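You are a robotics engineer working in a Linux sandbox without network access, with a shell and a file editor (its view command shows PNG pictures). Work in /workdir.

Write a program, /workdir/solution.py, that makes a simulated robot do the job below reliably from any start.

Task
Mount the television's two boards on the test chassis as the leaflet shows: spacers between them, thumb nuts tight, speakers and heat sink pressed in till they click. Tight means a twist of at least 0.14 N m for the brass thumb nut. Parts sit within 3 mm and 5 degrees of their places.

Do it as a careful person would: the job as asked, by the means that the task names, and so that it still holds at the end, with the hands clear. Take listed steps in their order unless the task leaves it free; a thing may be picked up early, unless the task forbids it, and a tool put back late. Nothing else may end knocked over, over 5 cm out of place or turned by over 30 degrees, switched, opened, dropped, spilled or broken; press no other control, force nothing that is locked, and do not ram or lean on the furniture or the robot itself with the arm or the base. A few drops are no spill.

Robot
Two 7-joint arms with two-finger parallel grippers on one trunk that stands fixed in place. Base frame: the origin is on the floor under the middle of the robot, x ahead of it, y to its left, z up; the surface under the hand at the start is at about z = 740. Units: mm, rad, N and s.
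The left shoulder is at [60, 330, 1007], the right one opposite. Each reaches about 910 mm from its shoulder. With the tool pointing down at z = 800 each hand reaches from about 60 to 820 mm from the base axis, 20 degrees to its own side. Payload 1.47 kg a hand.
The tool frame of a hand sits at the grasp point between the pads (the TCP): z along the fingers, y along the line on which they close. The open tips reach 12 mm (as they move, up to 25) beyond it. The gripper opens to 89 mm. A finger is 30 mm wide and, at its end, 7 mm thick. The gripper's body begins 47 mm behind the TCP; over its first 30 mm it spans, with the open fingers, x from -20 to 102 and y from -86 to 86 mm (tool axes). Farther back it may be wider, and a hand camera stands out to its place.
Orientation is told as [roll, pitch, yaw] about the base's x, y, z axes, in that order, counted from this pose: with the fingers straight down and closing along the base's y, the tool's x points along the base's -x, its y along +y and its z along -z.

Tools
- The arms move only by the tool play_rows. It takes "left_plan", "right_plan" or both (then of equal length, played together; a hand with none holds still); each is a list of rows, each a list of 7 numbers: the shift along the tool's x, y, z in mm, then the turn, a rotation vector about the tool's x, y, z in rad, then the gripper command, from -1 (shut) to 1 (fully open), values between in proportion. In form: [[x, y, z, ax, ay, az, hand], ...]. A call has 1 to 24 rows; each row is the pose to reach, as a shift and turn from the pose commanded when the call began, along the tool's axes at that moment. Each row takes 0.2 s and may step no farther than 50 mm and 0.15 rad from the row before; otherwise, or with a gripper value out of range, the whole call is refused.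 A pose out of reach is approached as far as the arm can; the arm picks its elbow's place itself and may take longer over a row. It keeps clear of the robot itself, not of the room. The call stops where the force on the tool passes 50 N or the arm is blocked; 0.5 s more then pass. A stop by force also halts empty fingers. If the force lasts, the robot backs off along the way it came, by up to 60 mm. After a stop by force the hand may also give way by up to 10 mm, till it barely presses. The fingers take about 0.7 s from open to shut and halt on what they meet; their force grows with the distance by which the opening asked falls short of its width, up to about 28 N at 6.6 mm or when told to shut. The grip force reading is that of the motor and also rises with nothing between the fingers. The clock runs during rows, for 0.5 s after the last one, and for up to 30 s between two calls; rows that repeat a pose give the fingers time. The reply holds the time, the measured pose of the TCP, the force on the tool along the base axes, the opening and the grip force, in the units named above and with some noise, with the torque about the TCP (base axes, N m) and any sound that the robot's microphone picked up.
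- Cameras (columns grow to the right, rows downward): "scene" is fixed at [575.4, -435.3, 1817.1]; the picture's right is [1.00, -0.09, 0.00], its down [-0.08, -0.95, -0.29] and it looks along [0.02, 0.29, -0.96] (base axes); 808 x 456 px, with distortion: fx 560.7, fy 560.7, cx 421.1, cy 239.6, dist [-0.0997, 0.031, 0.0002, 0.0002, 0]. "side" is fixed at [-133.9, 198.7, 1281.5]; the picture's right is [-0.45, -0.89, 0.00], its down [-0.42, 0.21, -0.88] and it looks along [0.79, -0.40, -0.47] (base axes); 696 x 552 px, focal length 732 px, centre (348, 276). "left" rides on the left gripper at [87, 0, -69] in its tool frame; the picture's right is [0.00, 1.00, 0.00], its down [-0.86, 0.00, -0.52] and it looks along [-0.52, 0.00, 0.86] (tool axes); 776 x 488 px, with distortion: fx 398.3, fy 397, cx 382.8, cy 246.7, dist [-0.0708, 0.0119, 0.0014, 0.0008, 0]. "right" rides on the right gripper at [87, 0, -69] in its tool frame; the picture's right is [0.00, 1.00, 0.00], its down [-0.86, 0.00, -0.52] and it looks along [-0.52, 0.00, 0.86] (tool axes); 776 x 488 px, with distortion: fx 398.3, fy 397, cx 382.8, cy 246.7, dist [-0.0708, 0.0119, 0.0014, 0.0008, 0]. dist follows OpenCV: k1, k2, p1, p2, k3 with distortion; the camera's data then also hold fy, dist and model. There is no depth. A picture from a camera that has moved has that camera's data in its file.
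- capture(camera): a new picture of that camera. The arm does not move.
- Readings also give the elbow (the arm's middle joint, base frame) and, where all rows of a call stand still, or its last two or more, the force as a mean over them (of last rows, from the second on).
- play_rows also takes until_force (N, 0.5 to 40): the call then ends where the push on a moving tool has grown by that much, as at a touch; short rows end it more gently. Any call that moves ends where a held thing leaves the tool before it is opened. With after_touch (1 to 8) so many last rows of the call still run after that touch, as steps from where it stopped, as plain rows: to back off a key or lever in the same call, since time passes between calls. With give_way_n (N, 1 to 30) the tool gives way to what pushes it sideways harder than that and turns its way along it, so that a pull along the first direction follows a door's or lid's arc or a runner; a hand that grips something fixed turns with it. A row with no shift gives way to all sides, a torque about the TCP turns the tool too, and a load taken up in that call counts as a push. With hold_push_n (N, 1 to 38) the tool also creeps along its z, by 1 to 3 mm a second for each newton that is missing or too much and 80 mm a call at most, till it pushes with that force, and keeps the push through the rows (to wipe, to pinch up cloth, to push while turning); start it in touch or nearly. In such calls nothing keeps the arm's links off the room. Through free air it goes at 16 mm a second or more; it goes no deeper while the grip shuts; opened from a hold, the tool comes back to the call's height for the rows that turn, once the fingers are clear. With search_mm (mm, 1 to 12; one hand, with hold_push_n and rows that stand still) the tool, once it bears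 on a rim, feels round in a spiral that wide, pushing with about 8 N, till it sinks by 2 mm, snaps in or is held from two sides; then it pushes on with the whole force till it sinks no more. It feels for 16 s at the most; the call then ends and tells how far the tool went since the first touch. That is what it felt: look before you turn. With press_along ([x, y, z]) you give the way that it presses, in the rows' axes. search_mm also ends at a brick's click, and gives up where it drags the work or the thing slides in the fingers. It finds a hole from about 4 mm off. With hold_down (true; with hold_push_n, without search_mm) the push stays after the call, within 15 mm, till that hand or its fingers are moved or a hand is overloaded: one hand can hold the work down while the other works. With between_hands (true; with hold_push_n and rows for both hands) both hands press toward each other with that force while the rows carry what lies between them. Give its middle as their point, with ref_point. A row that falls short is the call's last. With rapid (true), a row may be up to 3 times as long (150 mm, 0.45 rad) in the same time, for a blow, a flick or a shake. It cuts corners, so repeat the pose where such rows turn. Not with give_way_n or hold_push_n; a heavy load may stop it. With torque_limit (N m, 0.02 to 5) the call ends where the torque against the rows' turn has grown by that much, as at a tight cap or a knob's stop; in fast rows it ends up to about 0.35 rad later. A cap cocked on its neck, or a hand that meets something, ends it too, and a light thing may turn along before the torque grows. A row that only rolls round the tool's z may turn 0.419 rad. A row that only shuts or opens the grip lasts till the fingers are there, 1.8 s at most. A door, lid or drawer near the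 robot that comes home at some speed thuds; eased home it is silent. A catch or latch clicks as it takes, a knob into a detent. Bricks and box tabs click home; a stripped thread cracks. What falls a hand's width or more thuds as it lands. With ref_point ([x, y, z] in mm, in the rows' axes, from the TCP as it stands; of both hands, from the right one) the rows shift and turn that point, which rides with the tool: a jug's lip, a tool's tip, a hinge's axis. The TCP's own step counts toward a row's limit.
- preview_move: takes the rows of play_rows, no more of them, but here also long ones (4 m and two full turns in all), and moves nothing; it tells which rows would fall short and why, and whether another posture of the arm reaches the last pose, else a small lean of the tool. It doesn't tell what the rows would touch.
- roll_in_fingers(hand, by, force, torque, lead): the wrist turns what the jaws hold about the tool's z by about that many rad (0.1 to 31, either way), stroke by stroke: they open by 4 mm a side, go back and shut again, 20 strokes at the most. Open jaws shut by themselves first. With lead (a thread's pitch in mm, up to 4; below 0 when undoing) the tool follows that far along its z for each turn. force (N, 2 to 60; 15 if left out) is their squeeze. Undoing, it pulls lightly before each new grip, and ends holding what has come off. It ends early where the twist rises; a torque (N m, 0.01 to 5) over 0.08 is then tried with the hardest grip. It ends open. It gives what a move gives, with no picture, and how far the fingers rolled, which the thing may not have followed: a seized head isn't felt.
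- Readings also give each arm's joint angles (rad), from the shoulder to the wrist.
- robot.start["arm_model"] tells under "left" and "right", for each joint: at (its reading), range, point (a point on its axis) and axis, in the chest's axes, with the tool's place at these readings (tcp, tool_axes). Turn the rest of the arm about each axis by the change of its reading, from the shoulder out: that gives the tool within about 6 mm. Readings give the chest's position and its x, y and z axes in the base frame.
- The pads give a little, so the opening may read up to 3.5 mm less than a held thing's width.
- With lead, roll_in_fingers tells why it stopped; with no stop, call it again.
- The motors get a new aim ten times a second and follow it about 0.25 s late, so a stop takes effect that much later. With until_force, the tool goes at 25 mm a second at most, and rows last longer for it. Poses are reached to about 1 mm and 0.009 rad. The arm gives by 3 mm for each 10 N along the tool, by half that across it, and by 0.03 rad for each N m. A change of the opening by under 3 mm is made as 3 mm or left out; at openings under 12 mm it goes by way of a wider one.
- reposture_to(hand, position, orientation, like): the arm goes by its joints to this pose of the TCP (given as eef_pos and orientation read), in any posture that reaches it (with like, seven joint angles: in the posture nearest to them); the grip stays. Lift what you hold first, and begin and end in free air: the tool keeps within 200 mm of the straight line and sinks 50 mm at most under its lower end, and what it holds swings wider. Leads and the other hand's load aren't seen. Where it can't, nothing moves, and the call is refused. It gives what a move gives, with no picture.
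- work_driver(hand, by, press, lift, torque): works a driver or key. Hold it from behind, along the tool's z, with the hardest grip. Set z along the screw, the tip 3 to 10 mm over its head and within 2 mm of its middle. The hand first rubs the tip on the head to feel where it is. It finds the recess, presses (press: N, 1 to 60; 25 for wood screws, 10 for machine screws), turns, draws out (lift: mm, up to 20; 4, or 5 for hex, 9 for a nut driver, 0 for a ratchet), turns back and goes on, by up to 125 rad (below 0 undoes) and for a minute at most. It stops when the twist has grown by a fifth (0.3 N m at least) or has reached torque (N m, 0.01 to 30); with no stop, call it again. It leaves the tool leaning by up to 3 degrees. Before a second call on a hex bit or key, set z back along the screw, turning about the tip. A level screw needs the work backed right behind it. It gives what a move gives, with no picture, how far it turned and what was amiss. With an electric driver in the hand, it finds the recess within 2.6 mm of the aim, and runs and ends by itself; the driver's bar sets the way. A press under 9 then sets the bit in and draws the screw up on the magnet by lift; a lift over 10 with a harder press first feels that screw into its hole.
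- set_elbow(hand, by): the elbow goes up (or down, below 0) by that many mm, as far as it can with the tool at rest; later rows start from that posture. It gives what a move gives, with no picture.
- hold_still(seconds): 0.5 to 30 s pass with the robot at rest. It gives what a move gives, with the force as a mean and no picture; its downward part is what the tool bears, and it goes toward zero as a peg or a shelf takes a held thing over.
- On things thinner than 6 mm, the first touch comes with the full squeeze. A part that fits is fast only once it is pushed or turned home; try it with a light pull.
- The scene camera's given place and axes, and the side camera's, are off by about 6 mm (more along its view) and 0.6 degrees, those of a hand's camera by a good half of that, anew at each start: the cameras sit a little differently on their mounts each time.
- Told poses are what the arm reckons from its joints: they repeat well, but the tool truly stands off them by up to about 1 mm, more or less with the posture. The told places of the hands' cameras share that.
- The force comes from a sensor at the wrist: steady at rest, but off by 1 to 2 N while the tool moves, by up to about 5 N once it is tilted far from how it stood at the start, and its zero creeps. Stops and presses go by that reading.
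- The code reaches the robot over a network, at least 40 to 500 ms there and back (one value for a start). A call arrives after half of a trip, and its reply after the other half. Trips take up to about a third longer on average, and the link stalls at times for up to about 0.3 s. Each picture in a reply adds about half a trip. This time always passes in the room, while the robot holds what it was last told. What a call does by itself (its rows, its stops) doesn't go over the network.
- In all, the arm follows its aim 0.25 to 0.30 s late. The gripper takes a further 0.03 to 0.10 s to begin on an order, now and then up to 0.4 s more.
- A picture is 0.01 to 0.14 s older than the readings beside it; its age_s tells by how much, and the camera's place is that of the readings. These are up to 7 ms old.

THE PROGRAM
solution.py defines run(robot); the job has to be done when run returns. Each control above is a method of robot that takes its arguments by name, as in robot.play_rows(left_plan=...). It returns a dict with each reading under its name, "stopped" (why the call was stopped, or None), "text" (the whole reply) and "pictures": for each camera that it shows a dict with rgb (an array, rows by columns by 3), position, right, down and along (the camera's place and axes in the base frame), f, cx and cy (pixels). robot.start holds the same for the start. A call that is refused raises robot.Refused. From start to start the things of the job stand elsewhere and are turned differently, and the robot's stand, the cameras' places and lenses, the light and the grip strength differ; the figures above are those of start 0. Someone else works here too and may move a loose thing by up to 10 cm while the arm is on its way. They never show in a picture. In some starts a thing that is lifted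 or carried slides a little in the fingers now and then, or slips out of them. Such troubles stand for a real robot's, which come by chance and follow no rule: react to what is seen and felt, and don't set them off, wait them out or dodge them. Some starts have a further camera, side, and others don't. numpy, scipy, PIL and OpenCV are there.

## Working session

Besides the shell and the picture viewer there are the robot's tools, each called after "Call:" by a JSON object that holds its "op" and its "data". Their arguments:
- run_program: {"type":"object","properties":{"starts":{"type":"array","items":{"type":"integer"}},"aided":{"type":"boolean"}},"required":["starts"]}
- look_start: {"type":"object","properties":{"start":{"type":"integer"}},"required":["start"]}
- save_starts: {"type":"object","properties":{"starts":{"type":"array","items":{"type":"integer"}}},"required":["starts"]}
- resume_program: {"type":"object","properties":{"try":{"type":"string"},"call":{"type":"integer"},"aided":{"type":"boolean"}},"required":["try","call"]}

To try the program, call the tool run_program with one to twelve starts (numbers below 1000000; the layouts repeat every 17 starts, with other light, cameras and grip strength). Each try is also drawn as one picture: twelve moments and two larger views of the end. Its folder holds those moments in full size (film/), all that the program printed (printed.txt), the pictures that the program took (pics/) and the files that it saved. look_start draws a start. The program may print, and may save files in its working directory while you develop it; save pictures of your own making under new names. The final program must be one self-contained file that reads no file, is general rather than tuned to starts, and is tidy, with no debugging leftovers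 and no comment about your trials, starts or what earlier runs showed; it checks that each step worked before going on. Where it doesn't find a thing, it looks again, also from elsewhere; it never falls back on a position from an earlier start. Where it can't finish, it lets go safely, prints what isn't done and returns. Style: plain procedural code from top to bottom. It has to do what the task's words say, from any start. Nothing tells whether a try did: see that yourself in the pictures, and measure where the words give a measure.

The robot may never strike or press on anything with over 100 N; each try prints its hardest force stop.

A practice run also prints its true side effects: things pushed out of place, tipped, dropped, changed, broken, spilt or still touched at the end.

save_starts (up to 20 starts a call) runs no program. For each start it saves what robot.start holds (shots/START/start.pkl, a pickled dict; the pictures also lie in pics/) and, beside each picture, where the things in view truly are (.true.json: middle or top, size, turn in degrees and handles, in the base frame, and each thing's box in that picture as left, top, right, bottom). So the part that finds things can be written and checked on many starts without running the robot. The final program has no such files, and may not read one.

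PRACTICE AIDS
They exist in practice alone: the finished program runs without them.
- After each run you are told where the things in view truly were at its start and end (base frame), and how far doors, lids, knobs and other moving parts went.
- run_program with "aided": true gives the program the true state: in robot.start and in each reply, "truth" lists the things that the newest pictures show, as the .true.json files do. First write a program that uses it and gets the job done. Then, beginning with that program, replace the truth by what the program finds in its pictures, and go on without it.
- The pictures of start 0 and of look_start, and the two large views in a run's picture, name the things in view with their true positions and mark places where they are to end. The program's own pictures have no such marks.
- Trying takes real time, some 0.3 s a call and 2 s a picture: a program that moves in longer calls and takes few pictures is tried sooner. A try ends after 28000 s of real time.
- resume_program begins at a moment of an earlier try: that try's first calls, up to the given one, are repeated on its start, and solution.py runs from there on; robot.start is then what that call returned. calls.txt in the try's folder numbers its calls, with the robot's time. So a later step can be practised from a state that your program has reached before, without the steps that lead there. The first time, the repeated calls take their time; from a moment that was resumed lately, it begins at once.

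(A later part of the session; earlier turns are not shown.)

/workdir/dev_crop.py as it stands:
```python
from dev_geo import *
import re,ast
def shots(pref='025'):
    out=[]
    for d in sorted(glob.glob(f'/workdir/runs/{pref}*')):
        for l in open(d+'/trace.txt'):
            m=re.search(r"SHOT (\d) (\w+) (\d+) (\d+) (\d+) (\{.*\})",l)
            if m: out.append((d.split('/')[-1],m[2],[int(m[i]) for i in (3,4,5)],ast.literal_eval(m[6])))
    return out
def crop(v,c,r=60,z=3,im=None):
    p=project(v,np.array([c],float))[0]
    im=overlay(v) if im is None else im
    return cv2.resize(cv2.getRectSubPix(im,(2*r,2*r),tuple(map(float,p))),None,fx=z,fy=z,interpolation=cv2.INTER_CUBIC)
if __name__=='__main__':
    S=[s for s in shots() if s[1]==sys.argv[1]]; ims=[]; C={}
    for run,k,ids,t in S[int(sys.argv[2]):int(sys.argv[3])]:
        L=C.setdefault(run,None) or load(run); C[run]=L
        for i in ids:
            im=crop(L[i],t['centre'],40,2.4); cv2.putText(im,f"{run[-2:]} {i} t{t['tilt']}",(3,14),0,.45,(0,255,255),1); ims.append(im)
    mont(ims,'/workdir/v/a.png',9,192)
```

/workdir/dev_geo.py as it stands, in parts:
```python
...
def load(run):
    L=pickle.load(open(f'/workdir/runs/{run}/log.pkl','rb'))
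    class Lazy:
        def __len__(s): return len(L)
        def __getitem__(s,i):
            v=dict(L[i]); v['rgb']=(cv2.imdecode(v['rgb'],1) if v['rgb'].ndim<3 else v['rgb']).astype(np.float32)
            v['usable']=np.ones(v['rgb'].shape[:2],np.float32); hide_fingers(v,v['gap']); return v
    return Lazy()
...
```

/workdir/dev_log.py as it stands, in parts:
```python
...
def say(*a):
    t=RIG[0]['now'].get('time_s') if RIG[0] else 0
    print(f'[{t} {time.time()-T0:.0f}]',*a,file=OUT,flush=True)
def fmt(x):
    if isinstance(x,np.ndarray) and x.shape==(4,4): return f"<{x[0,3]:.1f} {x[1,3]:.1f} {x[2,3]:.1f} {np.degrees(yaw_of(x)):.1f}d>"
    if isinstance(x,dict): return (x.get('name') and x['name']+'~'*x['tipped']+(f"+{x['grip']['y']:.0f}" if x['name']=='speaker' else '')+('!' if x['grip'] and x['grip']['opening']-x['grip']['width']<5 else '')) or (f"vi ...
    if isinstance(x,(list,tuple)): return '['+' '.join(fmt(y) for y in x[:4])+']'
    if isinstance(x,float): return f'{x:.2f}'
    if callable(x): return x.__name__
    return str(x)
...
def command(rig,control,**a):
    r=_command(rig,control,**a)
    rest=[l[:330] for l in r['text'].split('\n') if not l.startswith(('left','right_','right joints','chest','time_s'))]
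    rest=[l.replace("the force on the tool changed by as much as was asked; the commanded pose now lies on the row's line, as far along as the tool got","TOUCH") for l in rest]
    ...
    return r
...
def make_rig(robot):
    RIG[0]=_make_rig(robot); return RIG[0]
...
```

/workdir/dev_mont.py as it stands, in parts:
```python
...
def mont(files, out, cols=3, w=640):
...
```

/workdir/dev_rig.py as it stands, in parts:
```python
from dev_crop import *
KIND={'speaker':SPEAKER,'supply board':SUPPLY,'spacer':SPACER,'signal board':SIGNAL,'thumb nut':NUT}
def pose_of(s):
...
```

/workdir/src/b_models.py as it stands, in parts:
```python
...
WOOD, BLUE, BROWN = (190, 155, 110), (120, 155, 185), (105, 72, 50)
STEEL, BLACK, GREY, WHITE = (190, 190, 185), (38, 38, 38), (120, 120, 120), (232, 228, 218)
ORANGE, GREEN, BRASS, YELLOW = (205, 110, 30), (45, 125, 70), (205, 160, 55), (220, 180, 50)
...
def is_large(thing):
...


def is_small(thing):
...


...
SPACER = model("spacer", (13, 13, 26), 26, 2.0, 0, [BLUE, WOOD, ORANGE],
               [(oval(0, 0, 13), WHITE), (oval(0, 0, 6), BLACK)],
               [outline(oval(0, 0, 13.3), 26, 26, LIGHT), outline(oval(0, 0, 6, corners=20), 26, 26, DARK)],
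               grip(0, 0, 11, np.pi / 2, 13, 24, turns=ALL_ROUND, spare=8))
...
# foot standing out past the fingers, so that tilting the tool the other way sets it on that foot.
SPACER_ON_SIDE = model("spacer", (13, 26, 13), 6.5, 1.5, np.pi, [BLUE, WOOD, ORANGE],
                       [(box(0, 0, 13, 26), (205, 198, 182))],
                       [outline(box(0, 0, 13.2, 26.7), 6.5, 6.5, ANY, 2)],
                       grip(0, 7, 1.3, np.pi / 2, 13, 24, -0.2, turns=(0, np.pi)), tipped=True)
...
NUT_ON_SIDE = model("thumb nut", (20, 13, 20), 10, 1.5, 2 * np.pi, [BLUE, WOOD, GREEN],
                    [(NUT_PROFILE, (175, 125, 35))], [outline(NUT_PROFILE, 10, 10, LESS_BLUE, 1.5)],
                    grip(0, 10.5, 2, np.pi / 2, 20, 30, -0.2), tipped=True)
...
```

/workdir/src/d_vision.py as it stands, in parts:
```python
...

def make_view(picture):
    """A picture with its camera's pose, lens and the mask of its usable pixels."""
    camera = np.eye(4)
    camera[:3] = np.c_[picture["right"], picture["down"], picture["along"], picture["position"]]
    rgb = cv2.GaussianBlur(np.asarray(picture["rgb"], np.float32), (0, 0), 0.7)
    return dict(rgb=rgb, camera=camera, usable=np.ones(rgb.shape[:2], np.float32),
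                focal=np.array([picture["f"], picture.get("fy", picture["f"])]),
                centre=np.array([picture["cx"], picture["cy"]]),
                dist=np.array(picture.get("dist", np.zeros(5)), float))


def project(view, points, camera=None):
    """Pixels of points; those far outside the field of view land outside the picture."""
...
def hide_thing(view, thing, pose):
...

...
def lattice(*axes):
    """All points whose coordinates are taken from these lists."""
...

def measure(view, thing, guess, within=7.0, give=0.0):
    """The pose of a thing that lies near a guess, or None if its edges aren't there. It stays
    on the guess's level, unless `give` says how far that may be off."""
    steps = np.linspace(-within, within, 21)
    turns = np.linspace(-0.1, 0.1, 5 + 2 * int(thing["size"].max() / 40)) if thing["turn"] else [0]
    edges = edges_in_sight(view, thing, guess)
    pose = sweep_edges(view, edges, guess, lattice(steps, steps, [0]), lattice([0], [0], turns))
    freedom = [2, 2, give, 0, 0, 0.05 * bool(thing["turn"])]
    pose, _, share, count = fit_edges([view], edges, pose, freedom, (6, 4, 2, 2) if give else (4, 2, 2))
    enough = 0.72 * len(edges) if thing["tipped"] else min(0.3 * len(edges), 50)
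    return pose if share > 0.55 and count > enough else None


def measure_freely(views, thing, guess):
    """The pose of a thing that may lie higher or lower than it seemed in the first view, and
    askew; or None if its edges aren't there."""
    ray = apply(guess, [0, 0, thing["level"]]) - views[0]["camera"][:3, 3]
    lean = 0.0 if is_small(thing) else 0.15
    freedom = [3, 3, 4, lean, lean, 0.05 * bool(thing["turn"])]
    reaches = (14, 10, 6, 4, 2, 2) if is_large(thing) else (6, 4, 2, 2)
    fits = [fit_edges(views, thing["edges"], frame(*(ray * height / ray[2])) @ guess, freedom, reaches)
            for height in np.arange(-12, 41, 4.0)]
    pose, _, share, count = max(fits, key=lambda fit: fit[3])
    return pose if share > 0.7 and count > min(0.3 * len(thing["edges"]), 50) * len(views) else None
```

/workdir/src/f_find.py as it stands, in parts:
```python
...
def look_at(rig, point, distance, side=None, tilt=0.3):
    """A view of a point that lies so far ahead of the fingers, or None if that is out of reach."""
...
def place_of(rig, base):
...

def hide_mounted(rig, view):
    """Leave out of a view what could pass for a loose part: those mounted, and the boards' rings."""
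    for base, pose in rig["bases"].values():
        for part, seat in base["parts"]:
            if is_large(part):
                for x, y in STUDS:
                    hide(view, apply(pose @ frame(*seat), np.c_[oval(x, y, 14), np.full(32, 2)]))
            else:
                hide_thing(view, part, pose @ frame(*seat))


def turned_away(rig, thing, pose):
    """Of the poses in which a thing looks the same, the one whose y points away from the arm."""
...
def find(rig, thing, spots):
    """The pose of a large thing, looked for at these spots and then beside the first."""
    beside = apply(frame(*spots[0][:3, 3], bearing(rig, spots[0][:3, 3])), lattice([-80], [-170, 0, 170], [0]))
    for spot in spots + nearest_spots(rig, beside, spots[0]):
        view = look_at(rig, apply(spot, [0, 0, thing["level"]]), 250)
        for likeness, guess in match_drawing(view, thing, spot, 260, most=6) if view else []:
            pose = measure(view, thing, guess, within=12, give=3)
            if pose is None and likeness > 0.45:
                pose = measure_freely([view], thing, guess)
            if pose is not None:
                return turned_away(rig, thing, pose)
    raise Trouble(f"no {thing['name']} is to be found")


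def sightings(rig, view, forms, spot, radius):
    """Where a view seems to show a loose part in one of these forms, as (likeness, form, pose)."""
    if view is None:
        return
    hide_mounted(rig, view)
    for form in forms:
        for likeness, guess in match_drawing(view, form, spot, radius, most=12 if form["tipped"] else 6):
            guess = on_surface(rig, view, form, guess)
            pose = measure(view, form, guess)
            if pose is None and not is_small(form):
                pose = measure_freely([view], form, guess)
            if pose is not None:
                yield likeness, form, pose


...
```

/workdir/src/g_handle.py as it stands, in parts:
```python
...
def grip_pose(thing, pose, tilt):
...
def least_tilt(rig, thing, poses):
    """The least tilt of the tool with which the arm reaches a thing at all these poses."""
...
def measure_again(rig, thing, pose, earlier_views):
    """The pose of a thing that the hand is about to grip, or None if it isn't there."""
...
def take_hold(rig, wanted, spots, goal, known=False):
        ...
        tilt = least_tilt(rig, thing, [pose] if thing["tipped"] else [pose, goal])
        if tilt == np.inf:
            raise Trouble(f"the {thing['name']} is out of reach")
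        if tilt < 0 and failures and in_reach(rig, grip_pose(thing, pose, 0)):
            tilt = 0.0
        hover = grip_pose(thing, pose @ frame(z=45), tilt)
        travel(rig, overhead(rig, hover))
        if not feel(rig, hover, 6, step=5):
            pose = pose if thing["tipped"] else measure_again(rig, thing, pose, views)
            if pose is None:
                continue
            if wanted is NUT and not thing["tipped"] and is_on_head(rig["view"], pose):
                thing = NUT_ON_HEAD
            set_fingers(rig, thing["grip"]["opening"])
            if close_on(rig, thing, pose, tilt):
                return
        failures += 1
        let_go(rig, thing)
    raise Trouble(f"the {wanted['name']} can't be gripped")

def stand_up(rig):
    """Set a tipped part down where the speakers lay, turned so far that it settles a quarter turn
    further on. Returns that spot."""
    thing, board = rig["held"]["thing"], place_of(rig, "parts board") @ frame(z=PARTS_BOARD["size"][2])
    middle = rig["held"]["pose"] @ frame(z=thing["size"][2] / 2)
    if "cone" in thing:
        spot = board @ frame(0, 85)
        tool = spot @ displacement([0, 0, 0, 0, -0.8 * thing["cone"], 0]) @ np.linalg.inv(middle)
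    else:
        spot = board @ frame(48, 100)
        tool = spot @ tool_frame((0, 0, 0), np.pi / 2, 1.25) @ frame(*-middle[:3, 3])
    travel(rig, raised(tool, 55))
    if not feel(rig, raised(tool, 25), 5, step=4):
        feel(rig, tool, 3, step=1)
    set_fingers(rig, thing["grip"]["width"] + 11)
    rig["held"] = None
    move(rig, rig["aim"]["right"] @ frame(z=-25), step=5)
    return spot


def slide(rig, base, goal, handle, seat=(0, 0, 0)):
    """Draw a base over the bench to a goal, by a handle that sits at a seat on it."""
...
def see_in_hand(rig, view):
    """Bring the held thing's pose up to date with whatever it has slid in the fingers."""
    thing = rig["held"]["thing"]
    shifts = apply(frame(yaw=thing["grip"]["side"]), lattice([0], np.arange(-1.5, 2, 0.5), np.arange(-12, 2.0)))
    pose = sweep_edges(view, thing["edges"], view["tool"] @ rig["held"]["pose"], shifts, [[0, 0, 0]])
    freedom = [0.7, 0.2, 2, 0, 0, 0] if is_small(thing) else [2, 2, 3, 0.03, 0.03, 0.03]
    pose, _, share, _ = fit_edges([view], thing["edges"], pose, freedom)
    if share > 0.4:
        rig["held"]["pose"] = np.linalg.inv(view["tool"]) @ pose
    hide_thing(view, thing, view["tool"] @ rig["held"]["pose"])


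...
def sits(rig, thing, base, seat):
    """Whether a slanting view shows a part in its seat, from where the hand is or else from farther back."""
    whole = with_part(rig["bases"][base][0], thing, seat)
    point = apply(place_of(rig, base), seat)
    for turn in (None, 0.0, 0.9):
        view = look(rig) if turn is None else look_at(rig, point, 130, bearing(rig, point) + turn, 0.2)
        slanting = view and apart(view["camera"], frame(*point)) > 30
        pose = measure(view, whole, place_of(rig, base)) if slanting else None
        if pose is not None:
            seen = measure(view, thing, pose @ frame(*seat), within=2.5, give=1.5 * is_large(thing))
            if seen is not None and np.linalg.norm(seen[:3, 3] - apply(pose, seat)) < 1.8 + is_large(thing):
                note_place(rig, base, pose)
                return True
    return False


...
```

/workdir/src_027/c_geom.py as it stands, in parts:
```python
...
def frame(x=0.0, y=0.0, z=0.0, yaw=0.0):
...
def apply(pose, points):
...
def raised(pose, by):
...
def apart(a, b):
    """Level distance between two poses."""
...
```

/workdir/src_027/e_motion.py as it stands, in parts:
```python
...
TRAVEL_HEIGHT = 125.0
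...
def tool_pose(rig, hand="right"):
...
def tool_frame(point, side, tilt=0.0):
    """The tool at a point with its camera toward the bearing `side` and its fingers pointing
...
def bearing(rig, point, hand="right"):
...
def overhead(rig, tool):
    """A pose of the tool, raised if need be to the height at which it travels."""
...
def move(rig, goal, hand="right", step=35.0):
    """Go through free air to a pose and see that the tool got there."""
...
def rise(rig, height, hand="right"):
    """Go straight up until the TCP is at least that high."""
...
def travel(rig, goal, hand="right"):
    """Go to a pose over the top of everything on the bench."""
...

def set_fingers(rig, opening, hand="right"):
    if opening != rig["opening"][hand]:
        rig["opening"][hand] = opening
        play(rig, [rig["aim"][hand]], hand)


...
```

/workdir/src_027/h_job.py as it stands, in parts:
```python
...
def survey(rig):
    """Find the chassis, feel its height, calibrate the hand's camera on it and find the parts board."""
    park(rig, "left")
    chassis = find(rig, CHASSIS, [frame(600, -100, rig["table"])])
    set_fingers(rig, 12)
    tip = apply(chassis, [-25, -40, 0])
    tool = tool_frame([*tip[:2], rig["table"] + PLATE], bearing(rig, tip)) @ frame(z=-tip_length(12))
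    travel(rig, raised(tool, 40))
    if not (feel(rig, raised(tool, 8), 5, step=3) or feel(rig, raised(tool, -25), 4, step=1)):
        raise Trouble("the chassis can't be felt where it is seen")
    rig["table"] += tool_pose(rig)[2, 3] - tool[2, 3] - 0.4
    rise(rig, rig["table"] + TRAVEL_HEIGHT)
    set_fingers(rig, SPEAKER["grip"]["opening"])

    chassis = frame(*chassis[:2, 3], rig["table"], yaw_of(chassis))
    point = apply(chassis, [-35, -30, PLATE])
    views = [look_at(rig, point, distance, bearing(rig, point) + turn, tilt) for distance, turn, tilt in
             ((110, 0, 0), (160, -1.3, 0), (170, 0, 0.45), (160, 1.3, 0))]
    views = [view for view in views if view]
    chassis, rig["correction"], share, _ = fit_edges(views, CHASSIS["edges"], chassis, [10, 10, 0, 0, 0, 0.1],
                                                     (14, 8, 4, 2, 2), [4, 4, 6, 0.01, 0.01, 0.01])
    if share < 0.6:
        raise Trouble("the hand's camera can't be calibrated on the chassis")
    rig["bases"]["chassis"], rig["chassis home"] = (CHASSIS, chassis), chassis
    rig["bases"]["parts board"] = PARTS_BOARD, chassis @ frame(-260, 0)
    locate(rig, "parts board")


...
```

View /workdir/v/a.png

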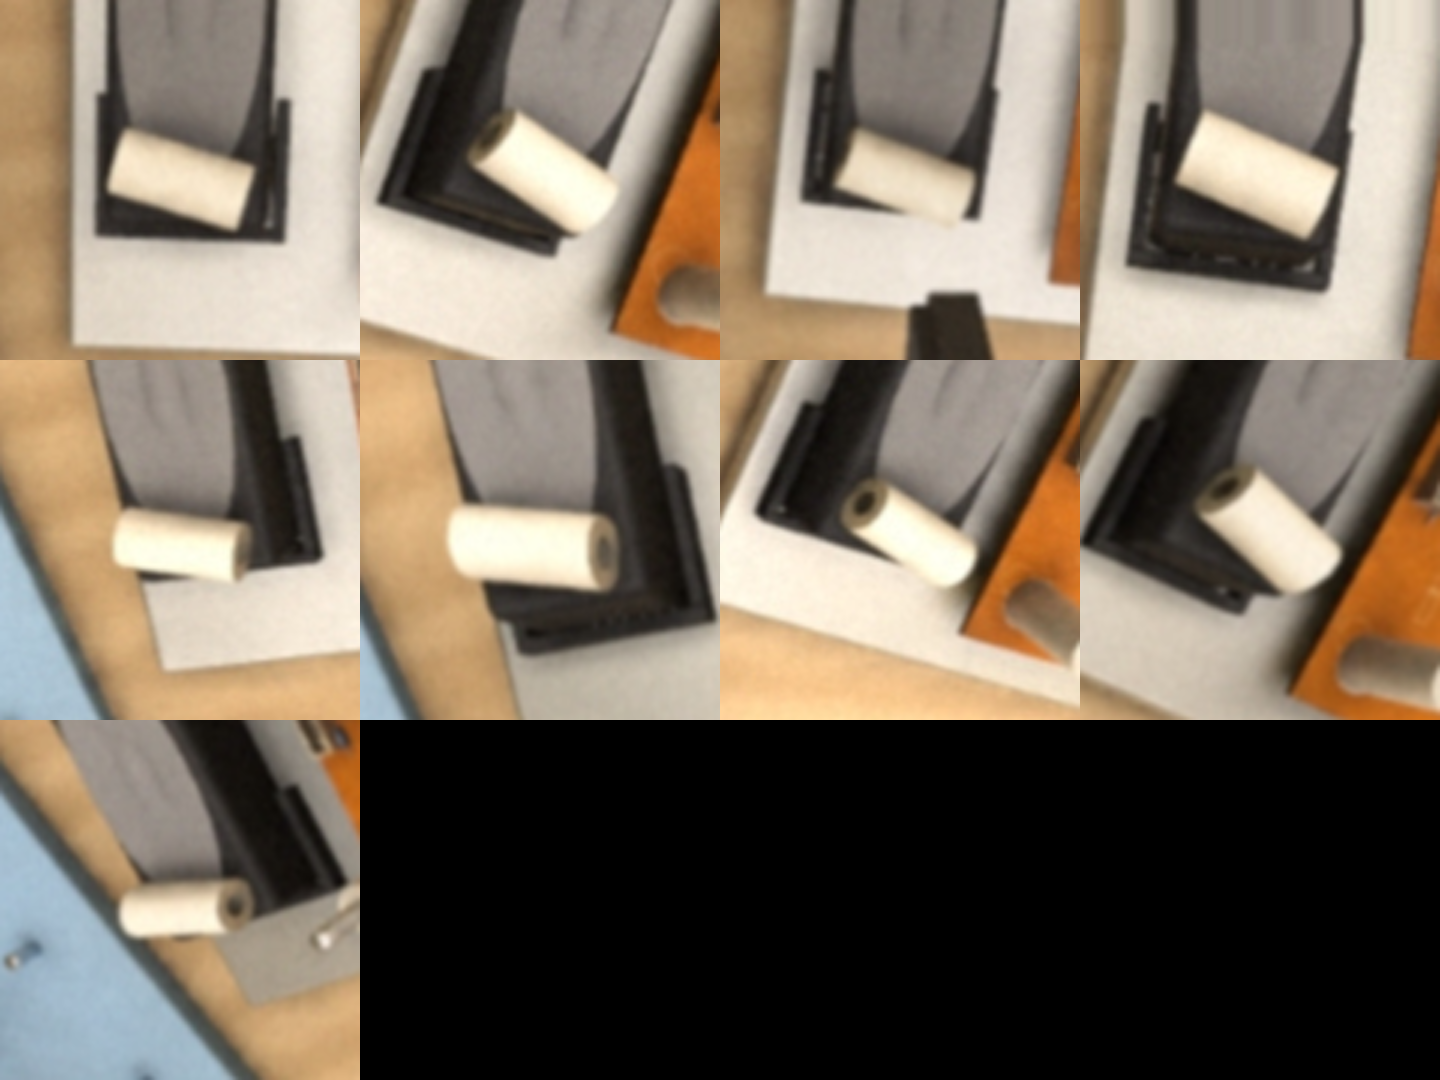

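```bash
cd /workdir && cat > t.py <<'EOF'
import glob,re,collections,numpy as np
res=collections.defaultdict(list)
for d in sorted(glob.glob('runs/02[3-8]*')):
    lines=open(d+'/trace.txt').read().split('\n')
    for i,l in enumerate(lines):
        m=re.search(r'measure view(\d+) (.*?)(\+-?\d+)?!? <(.*?)> -> <(.*)>',l)
        if not m: continue
        s=re.search(r'share ([\d.]+)',lines[i-1])
        if not s: continue
        nxt=re.search(r'\] +(\w+)',lines[i+1]); 
        res[m[2],nxt[1] if nxt else ''].append((float(s[1]),d[5:].replace('_start','/')+':'+m[1]))
for k in sorted(res):
    a=sorted(res[k])
    if len(a)>5: print(k,len(a),'med',a[len(a)//2][0],' '.join(f'{x}@{y}' for x,y in a[:6]))
EOF
python3 t.py
```

```text
('board rest', 'cmd') 49 med 0.97 0.78@024/27:43 0.82@028/61:56 0.83@024/28:43 0.84@027/53:69 0.85@023/5:45 0.85@027/62:58
('board rest', 'slide') 51 med 0.99 0.79@028/51:56 0.84@024/28:39 0.84@027/62:53 0.86@023/13:41 0.86@024/20:43 0.86@024/25:39
('chassis', 'INJECT') 15 med 0.94 0.83@026/39:43 0.84@026/34:59 0.86@026/39:57 0.87@026/38:43 0.92@026/38:57 0.93@026/34:43
('chassis', 'cmd') 572 med 0.86 0.6@028/51:24 0.61@027/51:27 0.62@023/5:20 0.63@023/12:46 0.64@023/12:47 0.65@027/53:47
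('chassis', 'find') 74 med 0.99 0.8@028/72:0 0.92@026/34:68 0.92@026/34:86 0.92@026/38:73 0.92@026/48:109 0.92@026/48:99
('chassis', 'fit') 443 med 0.85 0.57@024/18:33 0.57@028/51:43 0.57@028/72:9 0.58@028/69:14 0.59@027/55:8 0.59@027/62:10
('chassis', 'miss') 14 med 0.93 0.72@025/19:11 0.73@027/57:11 0.74@027/53:51 0.79@025/21:14 0.81@027/60:50 0.84@024/19:30
('chassis', 'slide') 48 med 0.84 0.64@028/51:27 0.65@027/51:30 0.69@024/18:21 0.75@023/5:23 0.75@026/38:26 0.78@024/21:21
('chassis', 'take_hold') 10 med 0.89 0.83@024/21:73 0.86@024/18:71 0.88@024/26:69 0.88@024/26:71 0.88@024/28:73 0.89@024/18:73
('heat sink', 'cmd') 27 med 0.83 0.58@024/18:66 0.64@024/25:66 0.66@025/18:62 0.67@027/53:117 0.71@028/67:90 0.75@024/31:72
('heat sink', 'find') 22 med 0.98 0.92@025/20:61 0.93@025/21:59 0.94@025/17:61 0.94@025/19:63 0.94@025/23:61 0.96@024/17:65
('heat sink', 'find_part') 25 med 0.64 0.6@028/55:101 0.6@028/55:105 0.61@028/55:97 0.63@028/55:103 0.63@028/55:109 0.63@028/55:113
('heat sink', 'sits') 18 med 0.83 0.56@028/55:93 0.62@028/67:94 0.7@024/31:75 0.78@024/17:69 0.78@024/24:69 0.78@024/28:69
('parts board', 'find') 49 med 0.99 0.91@024/23:5 0.91@025/23:5 0.91@027/57:5 0.94@026/50:5 0.94@027/64:7 0.94@028/67:5
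('signal board', 'cmd') 99 med 0.87 0.64@026/34:50 0.71@024/24:70 0.73@024/26:70 0.73@024/27:72 0.74@024/24:72 0.75@024/17:70
('signal board', 'find') 24 med 0.98 0.67@027/58:55 0.69@026/34:51 0.69@026/38:49 0.7@026/34:49 0.71@026/42:48 0.71@026/48:49
('signal board', 'fit') 20 med 0.8 0.71@028/55:92 0.73@024/17:69 0.73@024/27:71 0.73@028/55:91 0.73@028/67:94 0.76@024/24:69
('signal board', 'sits') 28 med 0.95 0.88@027/60:51 0.93@023/5:44 0.93@026/39:52 0.94@024/21:42 0.94@024/23:42 0.94@024/24:42
('spacer', 'cmd') 169 med 1.0 0.65@028/69:51 0.9@023/12:29 0.9@025/17:22 0.9@025/21:42 0.9@025/21:50 0.9@027/53:50
('spacer', 'find') 84 med 1.0 0.96@024/23:30 0.98@025/23:41 0.98@025/23:51 1.0@023/12:20 1.0@023/12:24 1.0@023/12:28
('spacer', 'find_part') 77 med 1.0 0.98@026/35:39 0.98@026/50:25 0.98@028/69:41 1.0@026/34:25 1.0@026/34:29 1.0@026/34:31
('spacer', 'fit') 18 med 1.0 0.56@028/69:39 0.58@026/35:42 0.58@028/51:42 0.6@026/50:43 0.74@027/51:67 0.75@028/72:36
('spacer', 'match_drawing') 15 med 1.0 0.55@027/51:61 0.56@028/72:42 0.58@028/72:70 0.94@027/51:66 1.0@026/34:35 1.0@026/34:40
('spacer', 'sits') 139 med 0.81 0.6@028/55:42 0.62@026/50:44 0.63@026/34:44 0.63@028/51:54 0.63@028/69:40 0.65@023/12:23
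('spacer~', 'match_drawing') 14 med 0.74 0.7@026/35:56 0.71@026/35:59 0.71@026/35:59 0.71@026/50:54 0.72@026/35:54 0.74@028/72:57
('speaker', 'cmd') 127 med 1.0 0.78@028/51:12 0.9@028/72:17 0.91@027/64:18 0.93@023/12:7 0.93@027/64:21 0.94@026/38:7
('speaker', 'find') 54 med 1.0 0.61@023/15:17 0.63@023/15:15 0.63@023/15:19 0.63@023/15:25 0.65@023/15:21 0.65@023/15:23
('speaker', 'find_part') 85 med 1.0 0.56@027/62:20 0.57@027/62:23 0.62@027/53:18 0.64@027/53:15 0.64@027/53:21 0.87@026/50:11
('speaker', 'match_drawing') 21 med 1.0 0.63@027/60:12 0.7@027/62:22 0.73@027/53:17 0.74@027/53:20 0.78@027/53:14 0.91@027/64:10
('speaker', 'sits') 89 med 0.96 0.69@028/66:9 0.81@025/20:15 0.87@024/18:15 0.87@025/19:17 0.87@027/53:31 0.88@024/19:17
('supply board', 'cmd') 74 med 0.96 0.93@024/23:20 0.94@024/17:20 0.94@024/19:22 0.94@024/26:20 0.94@024/27:20 0.94@028/72:31
('supply board', 'find') 61 med 1.0 0.65@028/72:27 0.97@027/51:25 0.98@023/12:16 0.98@024/20:20 0.98@024/21:16 0.98@025/20:16
('supply board', 'sits') 40 med 0.96 0.94@025/19:21 0.94@026/39:24 0.95@023/5:21 0.95@024/18:19 0.95@024/20:23 0.95@024/21:19
('thumb nut', 'cmd') 98 med 1.0 0.56@028/61:96 0.57@024/23:67 0.57@024/23:69 0.57@028/61:111 0.6@028/61:100 0.6@028/61:96
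('thumb nut', 'find') 97 med 0.96 0.56@024/23:64 0.57@024/23:62 0.58@024/23:70 0.58@024/23:77 0.63@024/23:68 0.65@024/23:66
('thumb nut', 'find_part') 72 med 0.94 0.86@027/53:104 0.86@027/53:75 0.87@026/34:104 0.87@026/42:56 0.87@027/60:73 0.87@027/60:90
('thumb nut', 'fit') 83 med 1.0 0.56@026/34:70 0.56@028/61:69 0.57@026/48:103 0.58@027/60:56 0.58@027/62:75 0.61@027/60:80
('thumb nut', 'match_drawing') 81 med 0.64 0.56@026/34:62 0.56@026/34:87 0.56@026/38:66 0.56@026/48:100 0.56@026/48:102 0.56@028/55:76
('thumb nut', 'sits') 90 med 0.94 0.56@028/67:56 0.58@028/66:72 0.65@027/60:57 0.83@024/21:61 0.86@024/21:49 0.88@023/12:53
```

```bash
cd /workdir && cat > t.py <<'EOF'
from dev_rig import *
L=load('028_start61')
c=np.array([624,-19,811.]); ims=[]
for i in range(len(L)-45,len(L)):
    p=project(L[i],c[None])[0]
    if 40<p[0]<736 and 40<p[1]<330 and len(ims)<8 and i%3==0: ims.append(crop(L[i],c,60,3)); print(i)
mont(ims,'/workdir/v/a.png',4,360)
EOF
python3 t.py; grep -h "left the tool" runs/0[12]*/trace.txt | cut -c1-110 | wc -l;  for f in runs/02[2-8]*/trace.txt; do awk -v f=$f '/ mount  /{if($0 ~ /\.\.\.$/){m=$4" "$5}} /left the tool/{print f, m, $1, $7,$8,$9,$10}' $f; done | cut -c6-
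```

```text
84
87
93
96
99
14
023_start13/trace.txt thumb nut [986.5 125.2, 865.9] [-0.5, -0.7,
023_start15/trace.txt speaker [<539.0 [102.4 -241.0, 865.9] [-0.2, 0.1,
024_start23/trace.txt thumb nut [1250.7 -10.5, 797.3] [-0.4, -0.8,
024_start31/trace.txt speaker [<525.0 [76.2 151.0, 865.4] [0.1, -0.3,
025_start19/trace.txt speaker [<488.5 [148.1 -88.0, 800.5] [-0.1, -0.9,
026_start35/trace.txt speaker+0 [<484.4 [93.4 83.0, 818.2] [0.2, 0.2,
026_start35/trace.txt spacer [<402.4 [445.5 -128.6, 864.9] [0.1, -0.1,
026_start38/trace.txt speaker+0 [<497.8 [155.0 11.7, 803.1] [0.2, 0.3,
026_start50/trace.txt spacer [<404.8 [445.3 -248.6, 864.7] [0.3, 0.6,
027_start53/trace.txt speaker+0 [<487.8 [237.8 83.3, 828.7] [0.1, -0.3,
027_start58/trace.txt speaker+0 [<498.1 [67.0 204.1, 864.5] [0.1, -0.2,
028_start55/trace.txt speaker+0 [<498.0 [196.5 90.2, 829.0] [-0.2, -0.2,
028_start61/trace.txt thumb nut [763.9 19.2, 864.0] [0.3, 0.4,
```

View /workdir/v/a.png

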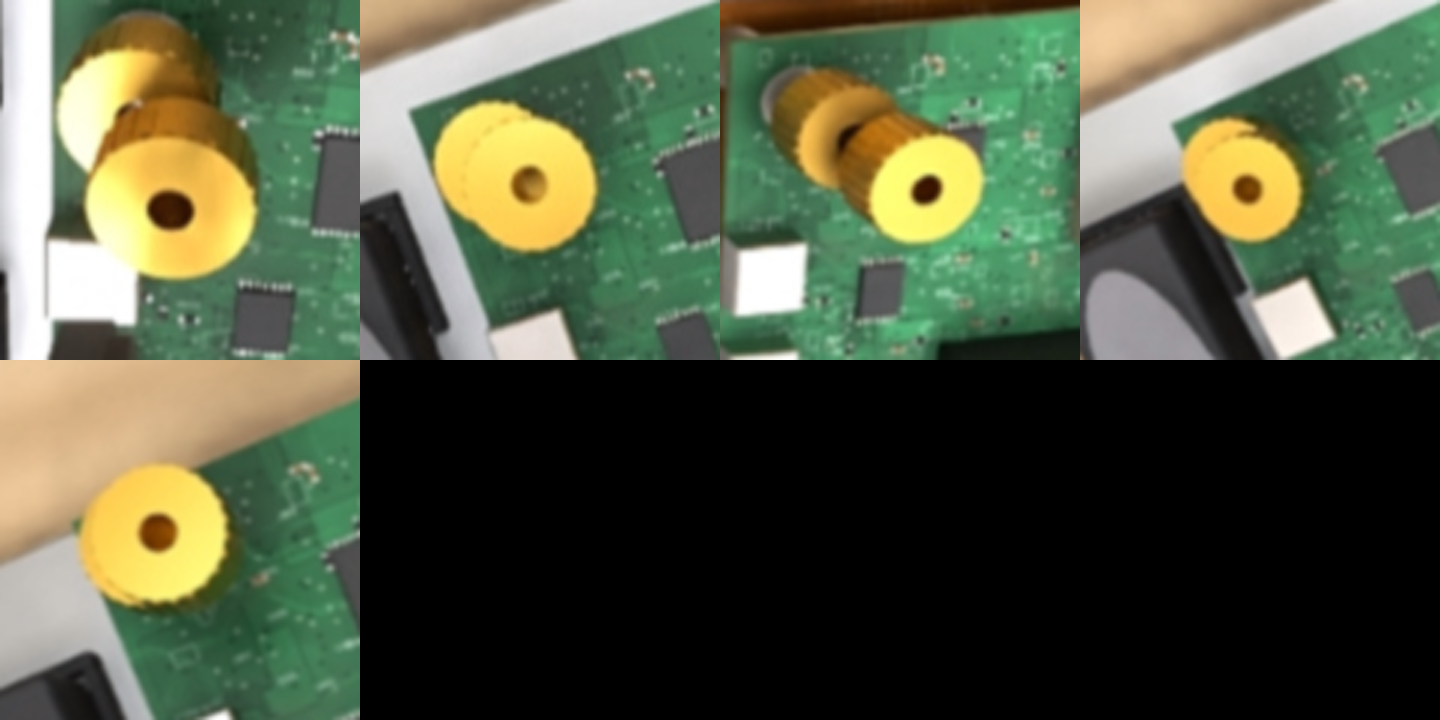

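```bash
cd /workdir && python3 - <<'EOF'
def sub(path, old, new):
    s = open(path).read()
    assert s.count(old) == 1, (path, old, s.count(old))
    open(path, "w").write(s.replace(old, new))
b,d,f,g,h = ["src/"+n+".py" for n in "b_models d_vision f_find g_handle h_job".split()]
sub(b, '''1.5, np.pi, [BLUE, WOOD, ORANGE],''', '''1.5, np.pi, [BLUE, WOOD, ORANGE, GREY],''')
sub(d, '''def measure(view, thing, guess, within=7.0, give=0.0):
    """The pose of a thing that lies near a guess, or None if its edges aren't there. It stays
    on the guess's level, unless `give` says how far that may be off."""''',
'''def measure(view, thing, guess, within=7.0, give=0.0, least=0.55):
    """The pose of a thing that lies near a guess, or None if under the least share of its edges
    are there. It stays on the guess's level, unless `give` says how far that may be off."""''')
sub(d, '''return pose if share > 0.55 and count > enough else None''', '''return pose if share > least and count > enough else None''')
sub(d, '''return pose if share > 0.7 and count''', '''return pose if share > CLEARLY and count''')
sub(d, '''def make_view(picture):''', '''CLEARLY = 0.7  # a share of edge points that clutter does not fit by chance


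def make_view(picture):''')
sub(f, '''def hide_mounted(rig, view):
    """Leave out of a view what could pass for a loose part: those mounted, and the boards' rings."""''',
'''def hide_mounted(rig, view, name):
    """Leave out of a view what could pass for a loose part of this name: mounted ones, and the boards' rings."""''')
sub(f, '''            else:
                hide_thing(view, part''', '''            elif is_small(part) or part["name"] == name:
                hide_thing(view, part''')
sub(f, '''    hide_mounted(rig, view)
''', '''    hide_mounted(rig, view, forms[0]["name"])
''')
sub(f, '''            pose = measure(view, form, guess)
''', '''            pose = measure(view, form, guess, least=CLEARLY)
''')
sub(f, '''then beside the first."""
    beside = apply(frame(*spots[0][:3, 3], bearing(rig, spots[0][:3, 3])), lattice([-80], [-170, 0, 170], [0]))''',
'''then round the first."""
    way = frame(*spots[0][:3, 3], bearing(rig, spots[0][:3, 3]))
    beside = apply(way, lattice([-130, 100], [-170, 0, 170], [0]))''')
sub(h, '''[frame(600, -100, rig["table"])]''', '''[frame(690, -60, rig["table"])]''')
sub(g, '''    shifts = apply(frame(yaw=thing["grip"]["side"]), lattice([0], np.arange(-1.5, 2, 0.5), np.arange(-12, 2.0)))
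''', '''    most = thing["size"][2] - thing["grip"]["low"] - 3 if is_small(thing) else 12
    shifts = apply(frame(yaw=thing["grip"]["side"]), lattice([0], np.arange(-1.5, 2, 0.5), np.arange(1.0, -most, -1)))
''')
sub(g, '''            pose = pose if thing["tipped"] else measure_again(rig, thing, pose, views)
            if pose is None:
                continue
''', '''            seen = pose if thing["tipped"] else measure_again(rig, thing, pose, views)
            if seen is not None:
                pose = seen
            elif not attempt or apart(pose, spots[1]) > 2:
                continue
''')
sub(g, '''            seen = measure(view, thing, pose @ frame(*seat), within=2.5, give=1.5 * is_large(thing))
''', '''            seen = measure(view, thing, pose @ frame(*seat), within=2.5, give=1.5 * is_large(thing),
                           least=0.55 if thing is SPACER else CLEARLY)
''')
sub(g, '''    travel(rig, raised(tool, 55))
''', '''    origin, posture = overhead(rig, rig["aim"]["right"]), rig["now"]["right_joint angles"]
    travel(rig, raised(tool, 55))
''')
sub(g, '''    move(rig, rig["aim"]["right"] @ frame(z=-25), step=5)
    return spot
''', '''    move(rig, rig["aim"]["right"] @ frame(z=-25), step=5)
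    travel(rig, origin)
    restore_wrist(rig, posture)
    return spot
''')
sub("src/e_motion.py", '''def set_fingers(''', '''def restore_wrist(rig, posture):
    """Go back to a posture like these joint angles, if the wrist has since bent over to its other side."""
    if rig["now"]["right_joint angles"][5] * posture[5] < 0:
        rise(rig, rig["table"] + 2 * TRAVEL_HEIGHT)
        command(rig, "reposture_to", hand="right", position=rig["now"]["right_eef_pos"],
                orientation=rig["now"]["right_orientation"], like=posture)
        rig["aim"]["right"] = tool_pose(rig)


def set_fingers(''')
EOF
cat > dev_x3.py <<'EOF'

def _run(robot):
    rig=make_rig(robot); survey(rig)
    rng=np.random.default_rng(int(np.asarray(robot.start['pictures']['right']['rgb']).sum()))
    board=place_of(rig,'parts board'); J=lambda: rig['now']['right_joint angles']
    for k in range(12):
        p=rig['chassis home']@frame(rng.uniform(-280,80),rng.uniform(-130,50),0,rng.uniform(-3,3))
        thing=[SPACER_ON_SIDE,NUT_ON_SIDE][k%2]
        p=turned_away(rig,thing,p); tilt=least_tilt(rig,thing,[p])
        if tilt==np.inf: continue
        try:
            look_at(rig,p[:3,3],150)
            origin=overhead(rig,grip_pose(thing,p,tilt)); travel(rig,origin); j0=J()
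            tool=board@frame(48,100,8)@tool_frame((0,0,0),np.pi/2,1.25)@frame(z=-30)
            travel(rig,raised(tool,55)); j1=J()
            move(rig,rig['aim']['right']@frame(z=-25),step=5)
            if k<8: travel(rig,origin)
            else: look_at(rig,rig['chassis home'][:3,3],130,None,.2)
            j2=J(); restore_wrist(rig,j0)
            say('EXP',k,fmt(p),round(tilt,2),j0[3:],j1[3:],j2[3:],J() if j2[5]<0 else '')
        except (Trouble,robot.Refused) as e:
            say('EXP',k,'TROUBLE',e,J())
EOF
./build.sh dev_log.py dev_x3.py; python3 - <<'EOF'
import pickle,glob
for f in sorted(glob.glob('/workdir/shots/*/start.pkl')): print(f.split('/')[-2], pickle.load(open(f,'rb'))['right_joint angles'])
EOF
```

```text
built
0 [1.847, -0.656, -1.41, 1.848, -0.651, 1.447, -2.569]
1 [0.937, -0.311, -0.265, 2.007, -0.08, 1.435, -2.445]
10 [0.463, -0.063, 0.08, 1.915, 0.005, 1.292, -2.601]
11 [0.759, 0.065, -0.133, 1.81, 0.009, 1.267, -2.517]
12 [1.463, -0.457, -0.859, 2.047, -0.351, 1.415, -2.429]
13 [0.569, -0.105, -0.049, 1.906, -0.005, 1.339, -2.62]
14 [0.935, -0.318, -0.265, 2.005, -0.084, 1.443, -2.449]
15 [1.682, -0.552, -1.22, 2.066, -0.534, 1.321, -2.48]
16 [-0.88, 0.475, 1.342, 1.787, -0.485, 1.274, -2.553]
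2 [0.452, -0.038, 0.101, 1.984, 0.005, 1.194, -2.592]
3 [0.583, -0.154, 0.117, 1.899, 0.017, 1.396, -2.445]
4 [0.435, 0.056, 0.185, 1.915, -0.01, 1.173, -2.517]
5 [0.527, 0.073, 0.106, 1.871, -0.009, 1.197, -2.505]
6 [1.152, -0.279, -0.635, 2.068, -0.169, 1.304, -2.56]
7 [0.522, 0.005, 0.07, 1.84, -0.002, 1.299, -2.548]
8 [0.667, -0.099, 0.072, 1.84, 0.007, 1.403, -2.403]
9 [0.396, 0.007, 0.094, 1.906, 0.0, 1.23, -2.651]
```

Call:
{"op": "run_program", "data": {"starts": [69,64,63,57], "aided": true}}

```text
start 69: the program ran to its end; ended at 290 s after 129 calls; force stops 0; side effects: none; picture: runs/029_start69/film.png
truly, at the start (base frame, mm): steel test chassis middle [676.0, 6.0, 771.0], turned -39.0 degrees; orange television supply board middle [794.0, -325.0, 771.0], turned -43.0 degrees; green television signal board middle [893.0, -218.0, 770.0], turned -43.0 degrees; white nylon spacer middle [402.0, 146.0, 761.0], turned -47.0 degrees; white nylon spacer middle [463.0, 90.0, 761.0], turned 153.0 degrees; white nylon spacer middle [365.0, 112.0, 761.0], turned -47.0 degrees; white nylon spacer middle [427.0, 44.0, 761.0], turned -47.0 degrees; brass thumb nut middle [396.0, 78.0, 754.0], turned -47.0 degrees; brass thumb nut middle [326.0, 76.0, 754.0], turned -47.0 degrees; brass thumb nut middle [357.0, 42.0, 754.0], turned -47.0 degrees; brass thumb nut middle [389.0, 8.0, 754.0], turned -47.0 degrees; finned heat sink middle [433.0, 112.0, 756.0], turned -47.0 degrees; black oblong speaker middle [469.0, 194.0, 759.0], turned -47.0 degrees; black oblong speaker middle [517.0, 142.0, 759.0], turned -47.0 degrees; red t-shirt middle [638.0, 340.0, 772.0], its own corners (two of the hem, then the upper outer ends) [[579.0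, 392.0, 741.0], [636.0, 347.0, 741.0], [603.0, 235.0, 741.0], [654.0, 433.0, 741.0]], the middle of its top edge [681.0, 265.0, 745.0], 20% lying open; pegged parts board middle [433.0, 112.0, 748.0], turned -47.0 degrees
truly, at the end (base frame, mm): steel test chassis middle [676.0, 6.0, 771.0], turned -39.0 degrees; orange television supply board middle [794.0, -325.0, 771.0], turned -43.0 degrees; green television signal board middle [893.0, -218.0, 770.0], turned -43.0 degrees; white nylon spacer middle [402.0, 146.0, 761.0], turned -47.0 degrees; white nylon spacer middle [463.0, 90.0, 761.0], turned 153.0 degrees; white nylon spacer middle [365.0, 112.0, 761.0], turned -47.0 degrees; white nylon spacer middle [427.0, 44.0, 761.0], turned -47.0 degrees; brass thumb nut middle [396.0, 78.0, 754.0], turned -47.0 degrees; brass thumb nut middle [326.0, 76.0, 754.0], turned -47.0 degrees; brass thumb nut middle [357.0, 42.0, 754.0], turned -47.0 degrees; brass thumb nut middle [389.0, 8.0, 754.0], turned -47.0 degrees; finned heat sink middle [433.0, 112.0, 756.0], turned -47.0 degrees; black oblong speaker middle [469.0, 194.0, 759.0], turned -47.0 degrees; black oblong speaker middle [517.0, 142.0, 759.0], turned -47.0 degrees; television leaflet middle [881.0, 106.0, 873.0], turned -44.0 degrees; pegged parts board middle [433.0, 112.0, 748.0], turned -47.0 degrees
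truly, parts that move: door turns from 0 (shut) to 100 (open) degrees: 0 at the start, 0 to 0 on the way, 0 at the end
table 740.48 cpu 6 views 19 real 271 Fri Dec 25 16:57:48 2026

start 64: the program ran to its end; ended at 117 s after 78 calls; force stops 0; side effects: none; picture: runs/029_start64/film.png
truly, at the start (base frame, mm): steel test chassis middle [691.0, 21.0, 771.0], turned -40.0 degrees; orange television supply board middle [825.0, -303.0, 771.0], turned -39.0 degrees; green television signal board middle [916.0, -189.0, 770.0], turned -39.0 degrees; white nylon spacer middle [452.0, 199.0, 761.0], turned -45.0 degrees; white nylon spacer middle [536.0, 132.0, 761.0], turned 67.0 degrees; white nylon spacer middle [416.0, 163.0, 761.0], turned -45.0 degrees; white nylon spacer middle [482.0, 98.0, 761.0], turned -45.0 degrees; brass thumb nut middle [449.0, 131.0, 754.0], turned -45.0 degrees; brass thumb nut middle [379.0, 126.0, 754.0], turned -45.0 degrees; brass thumb nut middle [412.0, 93.0, 754.0], turned -45.0 degrees; brass thumb nut middle [455.0, 47.0, 754.0], turned -67.0 degrees; finned heat sink middle [484.0, 166.0, 756.0], turned -45.0 degrees; black oblong speaker middle [518.0, 249.0, 759.0], turned -45.0 degrees; black oblong speaker middle [567.0, 199.0, 759.0], turned -45.0 degrees; pegged parts board middle [484.0, 166.0, 748.0], turned -45.0 degrees; red t-shirt middle [673.0, 375.0, 772.0], its own corners (two of the hem, then the upper outer ends) [[614.0, 428.0, 741.0], [671.0, 383.0, 741.0], [639.0, 271.0, 741.0], [689.0, 468.0, 741.0]], the middle of its top edge [717.0, 300.0, 745.0], 20% lying open
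truly, at the end (base frame, mm): steel test chassis middle [691.0, 21.0, 771.0], turned -40.0 degrees; orange television supply board middle [825.0, -303.0, 771.0], turned -39.0 degrees; green television signal board middle [916.0, -189.0, 770.0], turned -39.0 degrees; white nylon spacer middle [452.0, 199.0, 761.0], turned -45.0 degrees; white nylon spacer middle [536.0, 132.0, 761.0], turned 67.0 degrees; white nylon spacer middle [416.0, 163.0, 761.0], turned -45.0 degrees; white nylon spacer middle [482.0, 98.0, 761.0], turned -45.0 degrees; brass thumb nut middle [449.0, 131.0, 754.0], turned -45.0 degrees; brass thumb nut middle [379.0, 126.0, 754.0], turned -45.0 degrees; brass thumb nut middle [412.0, 93.0, 754.0], turned -45.0 degrees; brass thumb nut middle [455.0, 47.0, 754.0], turned -67.0 degrees; finned heat sink middle [484.0, 166.0, 756.0], turned -45.0 degrees; black oblong speaker middle [518.0, 249.0, 759.0], turned -45.0 degrees; black oblong speaker middle [567.0, 199.0, 759.0], turned -45.0 degrees; pegged parts board middle [484.0, 166.0, 748.0], turned -45.0 degrees; red t-shirt middle [673.0, 375.0, 772.0], its own corners (two of the hem, then the upper outer ends) [[614.0, 428.0, 741.0], [671.0, 383.0, 741.0], [639.0, 271.0, 741.0], [689.0, 468.0, 741.0]], the middle of its top edge [717.0, 300.0, 745.0], 20% lying open
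truly, parts that move: door turns from 0 (shut) to 100 (open) degrees: 0 at the start, 0 to 0 on the way, 0 at the end
table 739.58 cpu 6 views 10 real 130 Fri Dec 25 16:57:49 2026

start 63: the program ran to its end; ended at 327 s after 137 calls; force stops 0; side effects: none; picture: runs/029_start63/film.png
truly, at the start (base frame, mm): steel test chassis middle [482.0, -163.0, 771.0], turned -90.0 degrees; orange television supply board middle [362.0, -495.0, 771.0], turned -91.0 degrees; green television signal board middle [508.0, -497.0, 770.0], turned -91.0 degrees; white nylon spacer middle [460.0, 123.0, 761.0], turned -91.0 degrees; white nylon spacer middle [458.0, 31.0, 761.0], turned -91.0 degrees; white nylon spacer middle [410.0, 124.0, 761.0], turned -91.0 degrees; white nylon spacer middle [408.0, 32.0, 761.0], turned -91.0 degrees; brass thumb nut middle [409.0, 78.0, 754.0], turned -91.0 degrees; brass thumb nut middle [357.0, 125.0, 754.0], turned -91.0 degrees; brass thumb nut middle [356.0, 79.0, 754.0], turned -91.0 degrees; brass thumb nut middle [374.0, 15.0, 754.0], turned -70.0 degrees; finned heat sink middle [459.0, 77.0, 756.0], turned -91.0 degrees; black oblong speaker middle [542.0, 110.0, 759.0], turned -91.0 degrees; black oblong speaker middle [540.0, 40.0, 759.0], turned -91.0 degrees; pegged parts board middle [459.0, 77.0, 748.0], turned -91.0 degrees; red t-shirt middle [741.0, 89.0, 772.0], its own corners (two of the hem, then the upper outer ends) [[737.0, 168.0, 741.0], [745.0, 96.0, 741.0], [643.0, 40.0, 741.0], [818.0, 144.0, 741.0]], the middle of its top edge [719.0, 6.0, 745.0], 20% lying open
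truly, at the end (base frame, mm): steel test chassis middle [482.0, -163.0, 771.0], turned -90.0 degrees; orange television supply board middle [362.0, -495.0, 771.0], turned -91.0 degrees; green television signal board middle [508.0, -497.0, 770.0], turned -91.0 degrees; white nylon spacer middle [460.0, 123.0, 761.0], turned -91.0 degrees; white nylon spacer middle [458.0, 31.0, 761.0], turned -91.0 degrees; white nylon spacer middle [410.0, 124.0, 761.0], turned -91.0 degrees; white nylon spacer middle [408.0, 32.0, 761.0], turned -91.0 degrees; brass thumb nut middle [409.0, 78.0, 754.0], turned -91.0 degrees; brass thumb nut middle [357.0, 125.0, 754.0], turned -91.0 degrees; brass thumb nut middle [356.0, 79.0, 754.0], turned -91.0 degrees; brass thumb nut middle [374.0, 15.0, 754.0], turned -70.0 degrees; finned heat sink middle [459.0, 77.0, 756.0], turned -91.0 degrees; black oblong speaker middle [542.0, 110.0, 759.0], turned -91.0 degrees; black oblong speaker middle [540.0, 40.0, 759.0], turned -91.0 degrees; pegged parts board middle [459.0, 77.0, 748.0], turned -91.0 degrees; television leaflet middle [737.0, -287.0, 873.0], turned -87.0 degrees
table 739.68 cpu 6 views 22 real 290 Fri Dec 25 16:57:48 2026

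start 57: the program ran to its end; ended at 243 s after 128 calls; force stops 0; side effects: none; picture: runs/029_start57/film.png
truly, at the start (base frame, mm): steel test chassis middle [719.0, -47.0, 771.0], turned -40.0 degrees; orange television supply board middle [816.0, -357.0, 771.0], turned -41.0 degrees; green television signal board middle [912.0, -247.0, 770.0], turned -41.0 degrees; white nylon spacer middle [452.0, 128.0, 761.0], turned -45.0 degrees; white nylon spacer middle [510.0, 59.0, 761.0], turned 12.0 degrees; white nylon spacer middle [416.0, 93.0, 761.0], turned -45.0 degrees; white nylon spacer middle [482.0, 28.0, 761.0], turned -45.0 degrees; brass thumb nut middle [449.0, 60.0, 754.0], turned -45.0 degrees; brass thumb nut middle [379.0, 55.0, 754.0], turned -45.0 degrees; brass thumb nut middle [412.0, 23.0, 754.0], turned -45.0 degrees; brass thumb nut middle [444.0, -10.0, 754.0], turned -45.0 degrees; finned heat sink middle [484.0, 95.0, 756.0], turned -45.0 degrees; black oblong speaker middle [518.0, 178.0, 759.0], turned -45.0 degrees; black oblong speaker middle [586.0, 134.0, 759.0], turned 3.0 degrees; pegged parts board middle [484.0, 95.0, 748.0], turned -45.0 degrees; red t-shirt middle [673.0, 304.0, 772.0], its own corners (two of the hem, then the upper outer ends) [[614.0, 357.0, 741.0], [671.0, 312.0, 741.0], [639.0, 200.0, 741.0], [689.0, 397.0, 741.0]], the middle of its top edge [717.0, 229.0, 745.0], 20% lying open
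truly, at the end (base frame, mm): steel test chassis middle [719.0, -47.0, 771.0], turned -40.0 degrees; orange television supply board middle [816.0, -357.0, 771.0], turned -41.0 degrees; green television signal board middle [912.0, -247.0, 770.0], turned -41.0 degrees; white nylon spacer middle [452.0, 128.0, 761.0], turned -45.0 degrees; white nylon spacer middle [510.0, 59.0, 761.0], turned 12.0 degrees; white nylon spacer middle [416.0, 93.0, 761.0], turned -45.0 degrees; white nylon spacer middle [482.0, 28.0, 761.0], turned -45.0 degrees; brass thumb nut middle [449.0, 60.0, 754.0], turned -45.0 degrees; brass thumb nut middle [379.0, 55.0, 754.0], turned -45.0 degrees; brass thumb nut middle [412.0, 23.0, 754.0], turned -45.0 degrees; brass thumb nut middle [444.0, -10.0, 754.0], turned -45.0 degrees; finned heat sink middle [484.0, 95.0, 756.0], turned -45.0 degrees; black oblong speaker middle [518.0, 178.0, 759.0], turned -45.0 degrees; black oblong speaker middle [586.0, 134.0, 759.0], turned 3.0 degrees; television leaflet middle [908.0, 69.0, 873.0], turned -48.0 degrees; pegged parts board middle [484.0, 95.0, 748.0], turned -45.0 degrees
truly, parts that move: door turns from 0 (shut) to 100 (open) degrees: 0 at the start, 0 to 0 on the way, 0 at the end
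table 740.78 cpu 7 views 22 real 242 Fri Dec 25 16:57:49 2026
```

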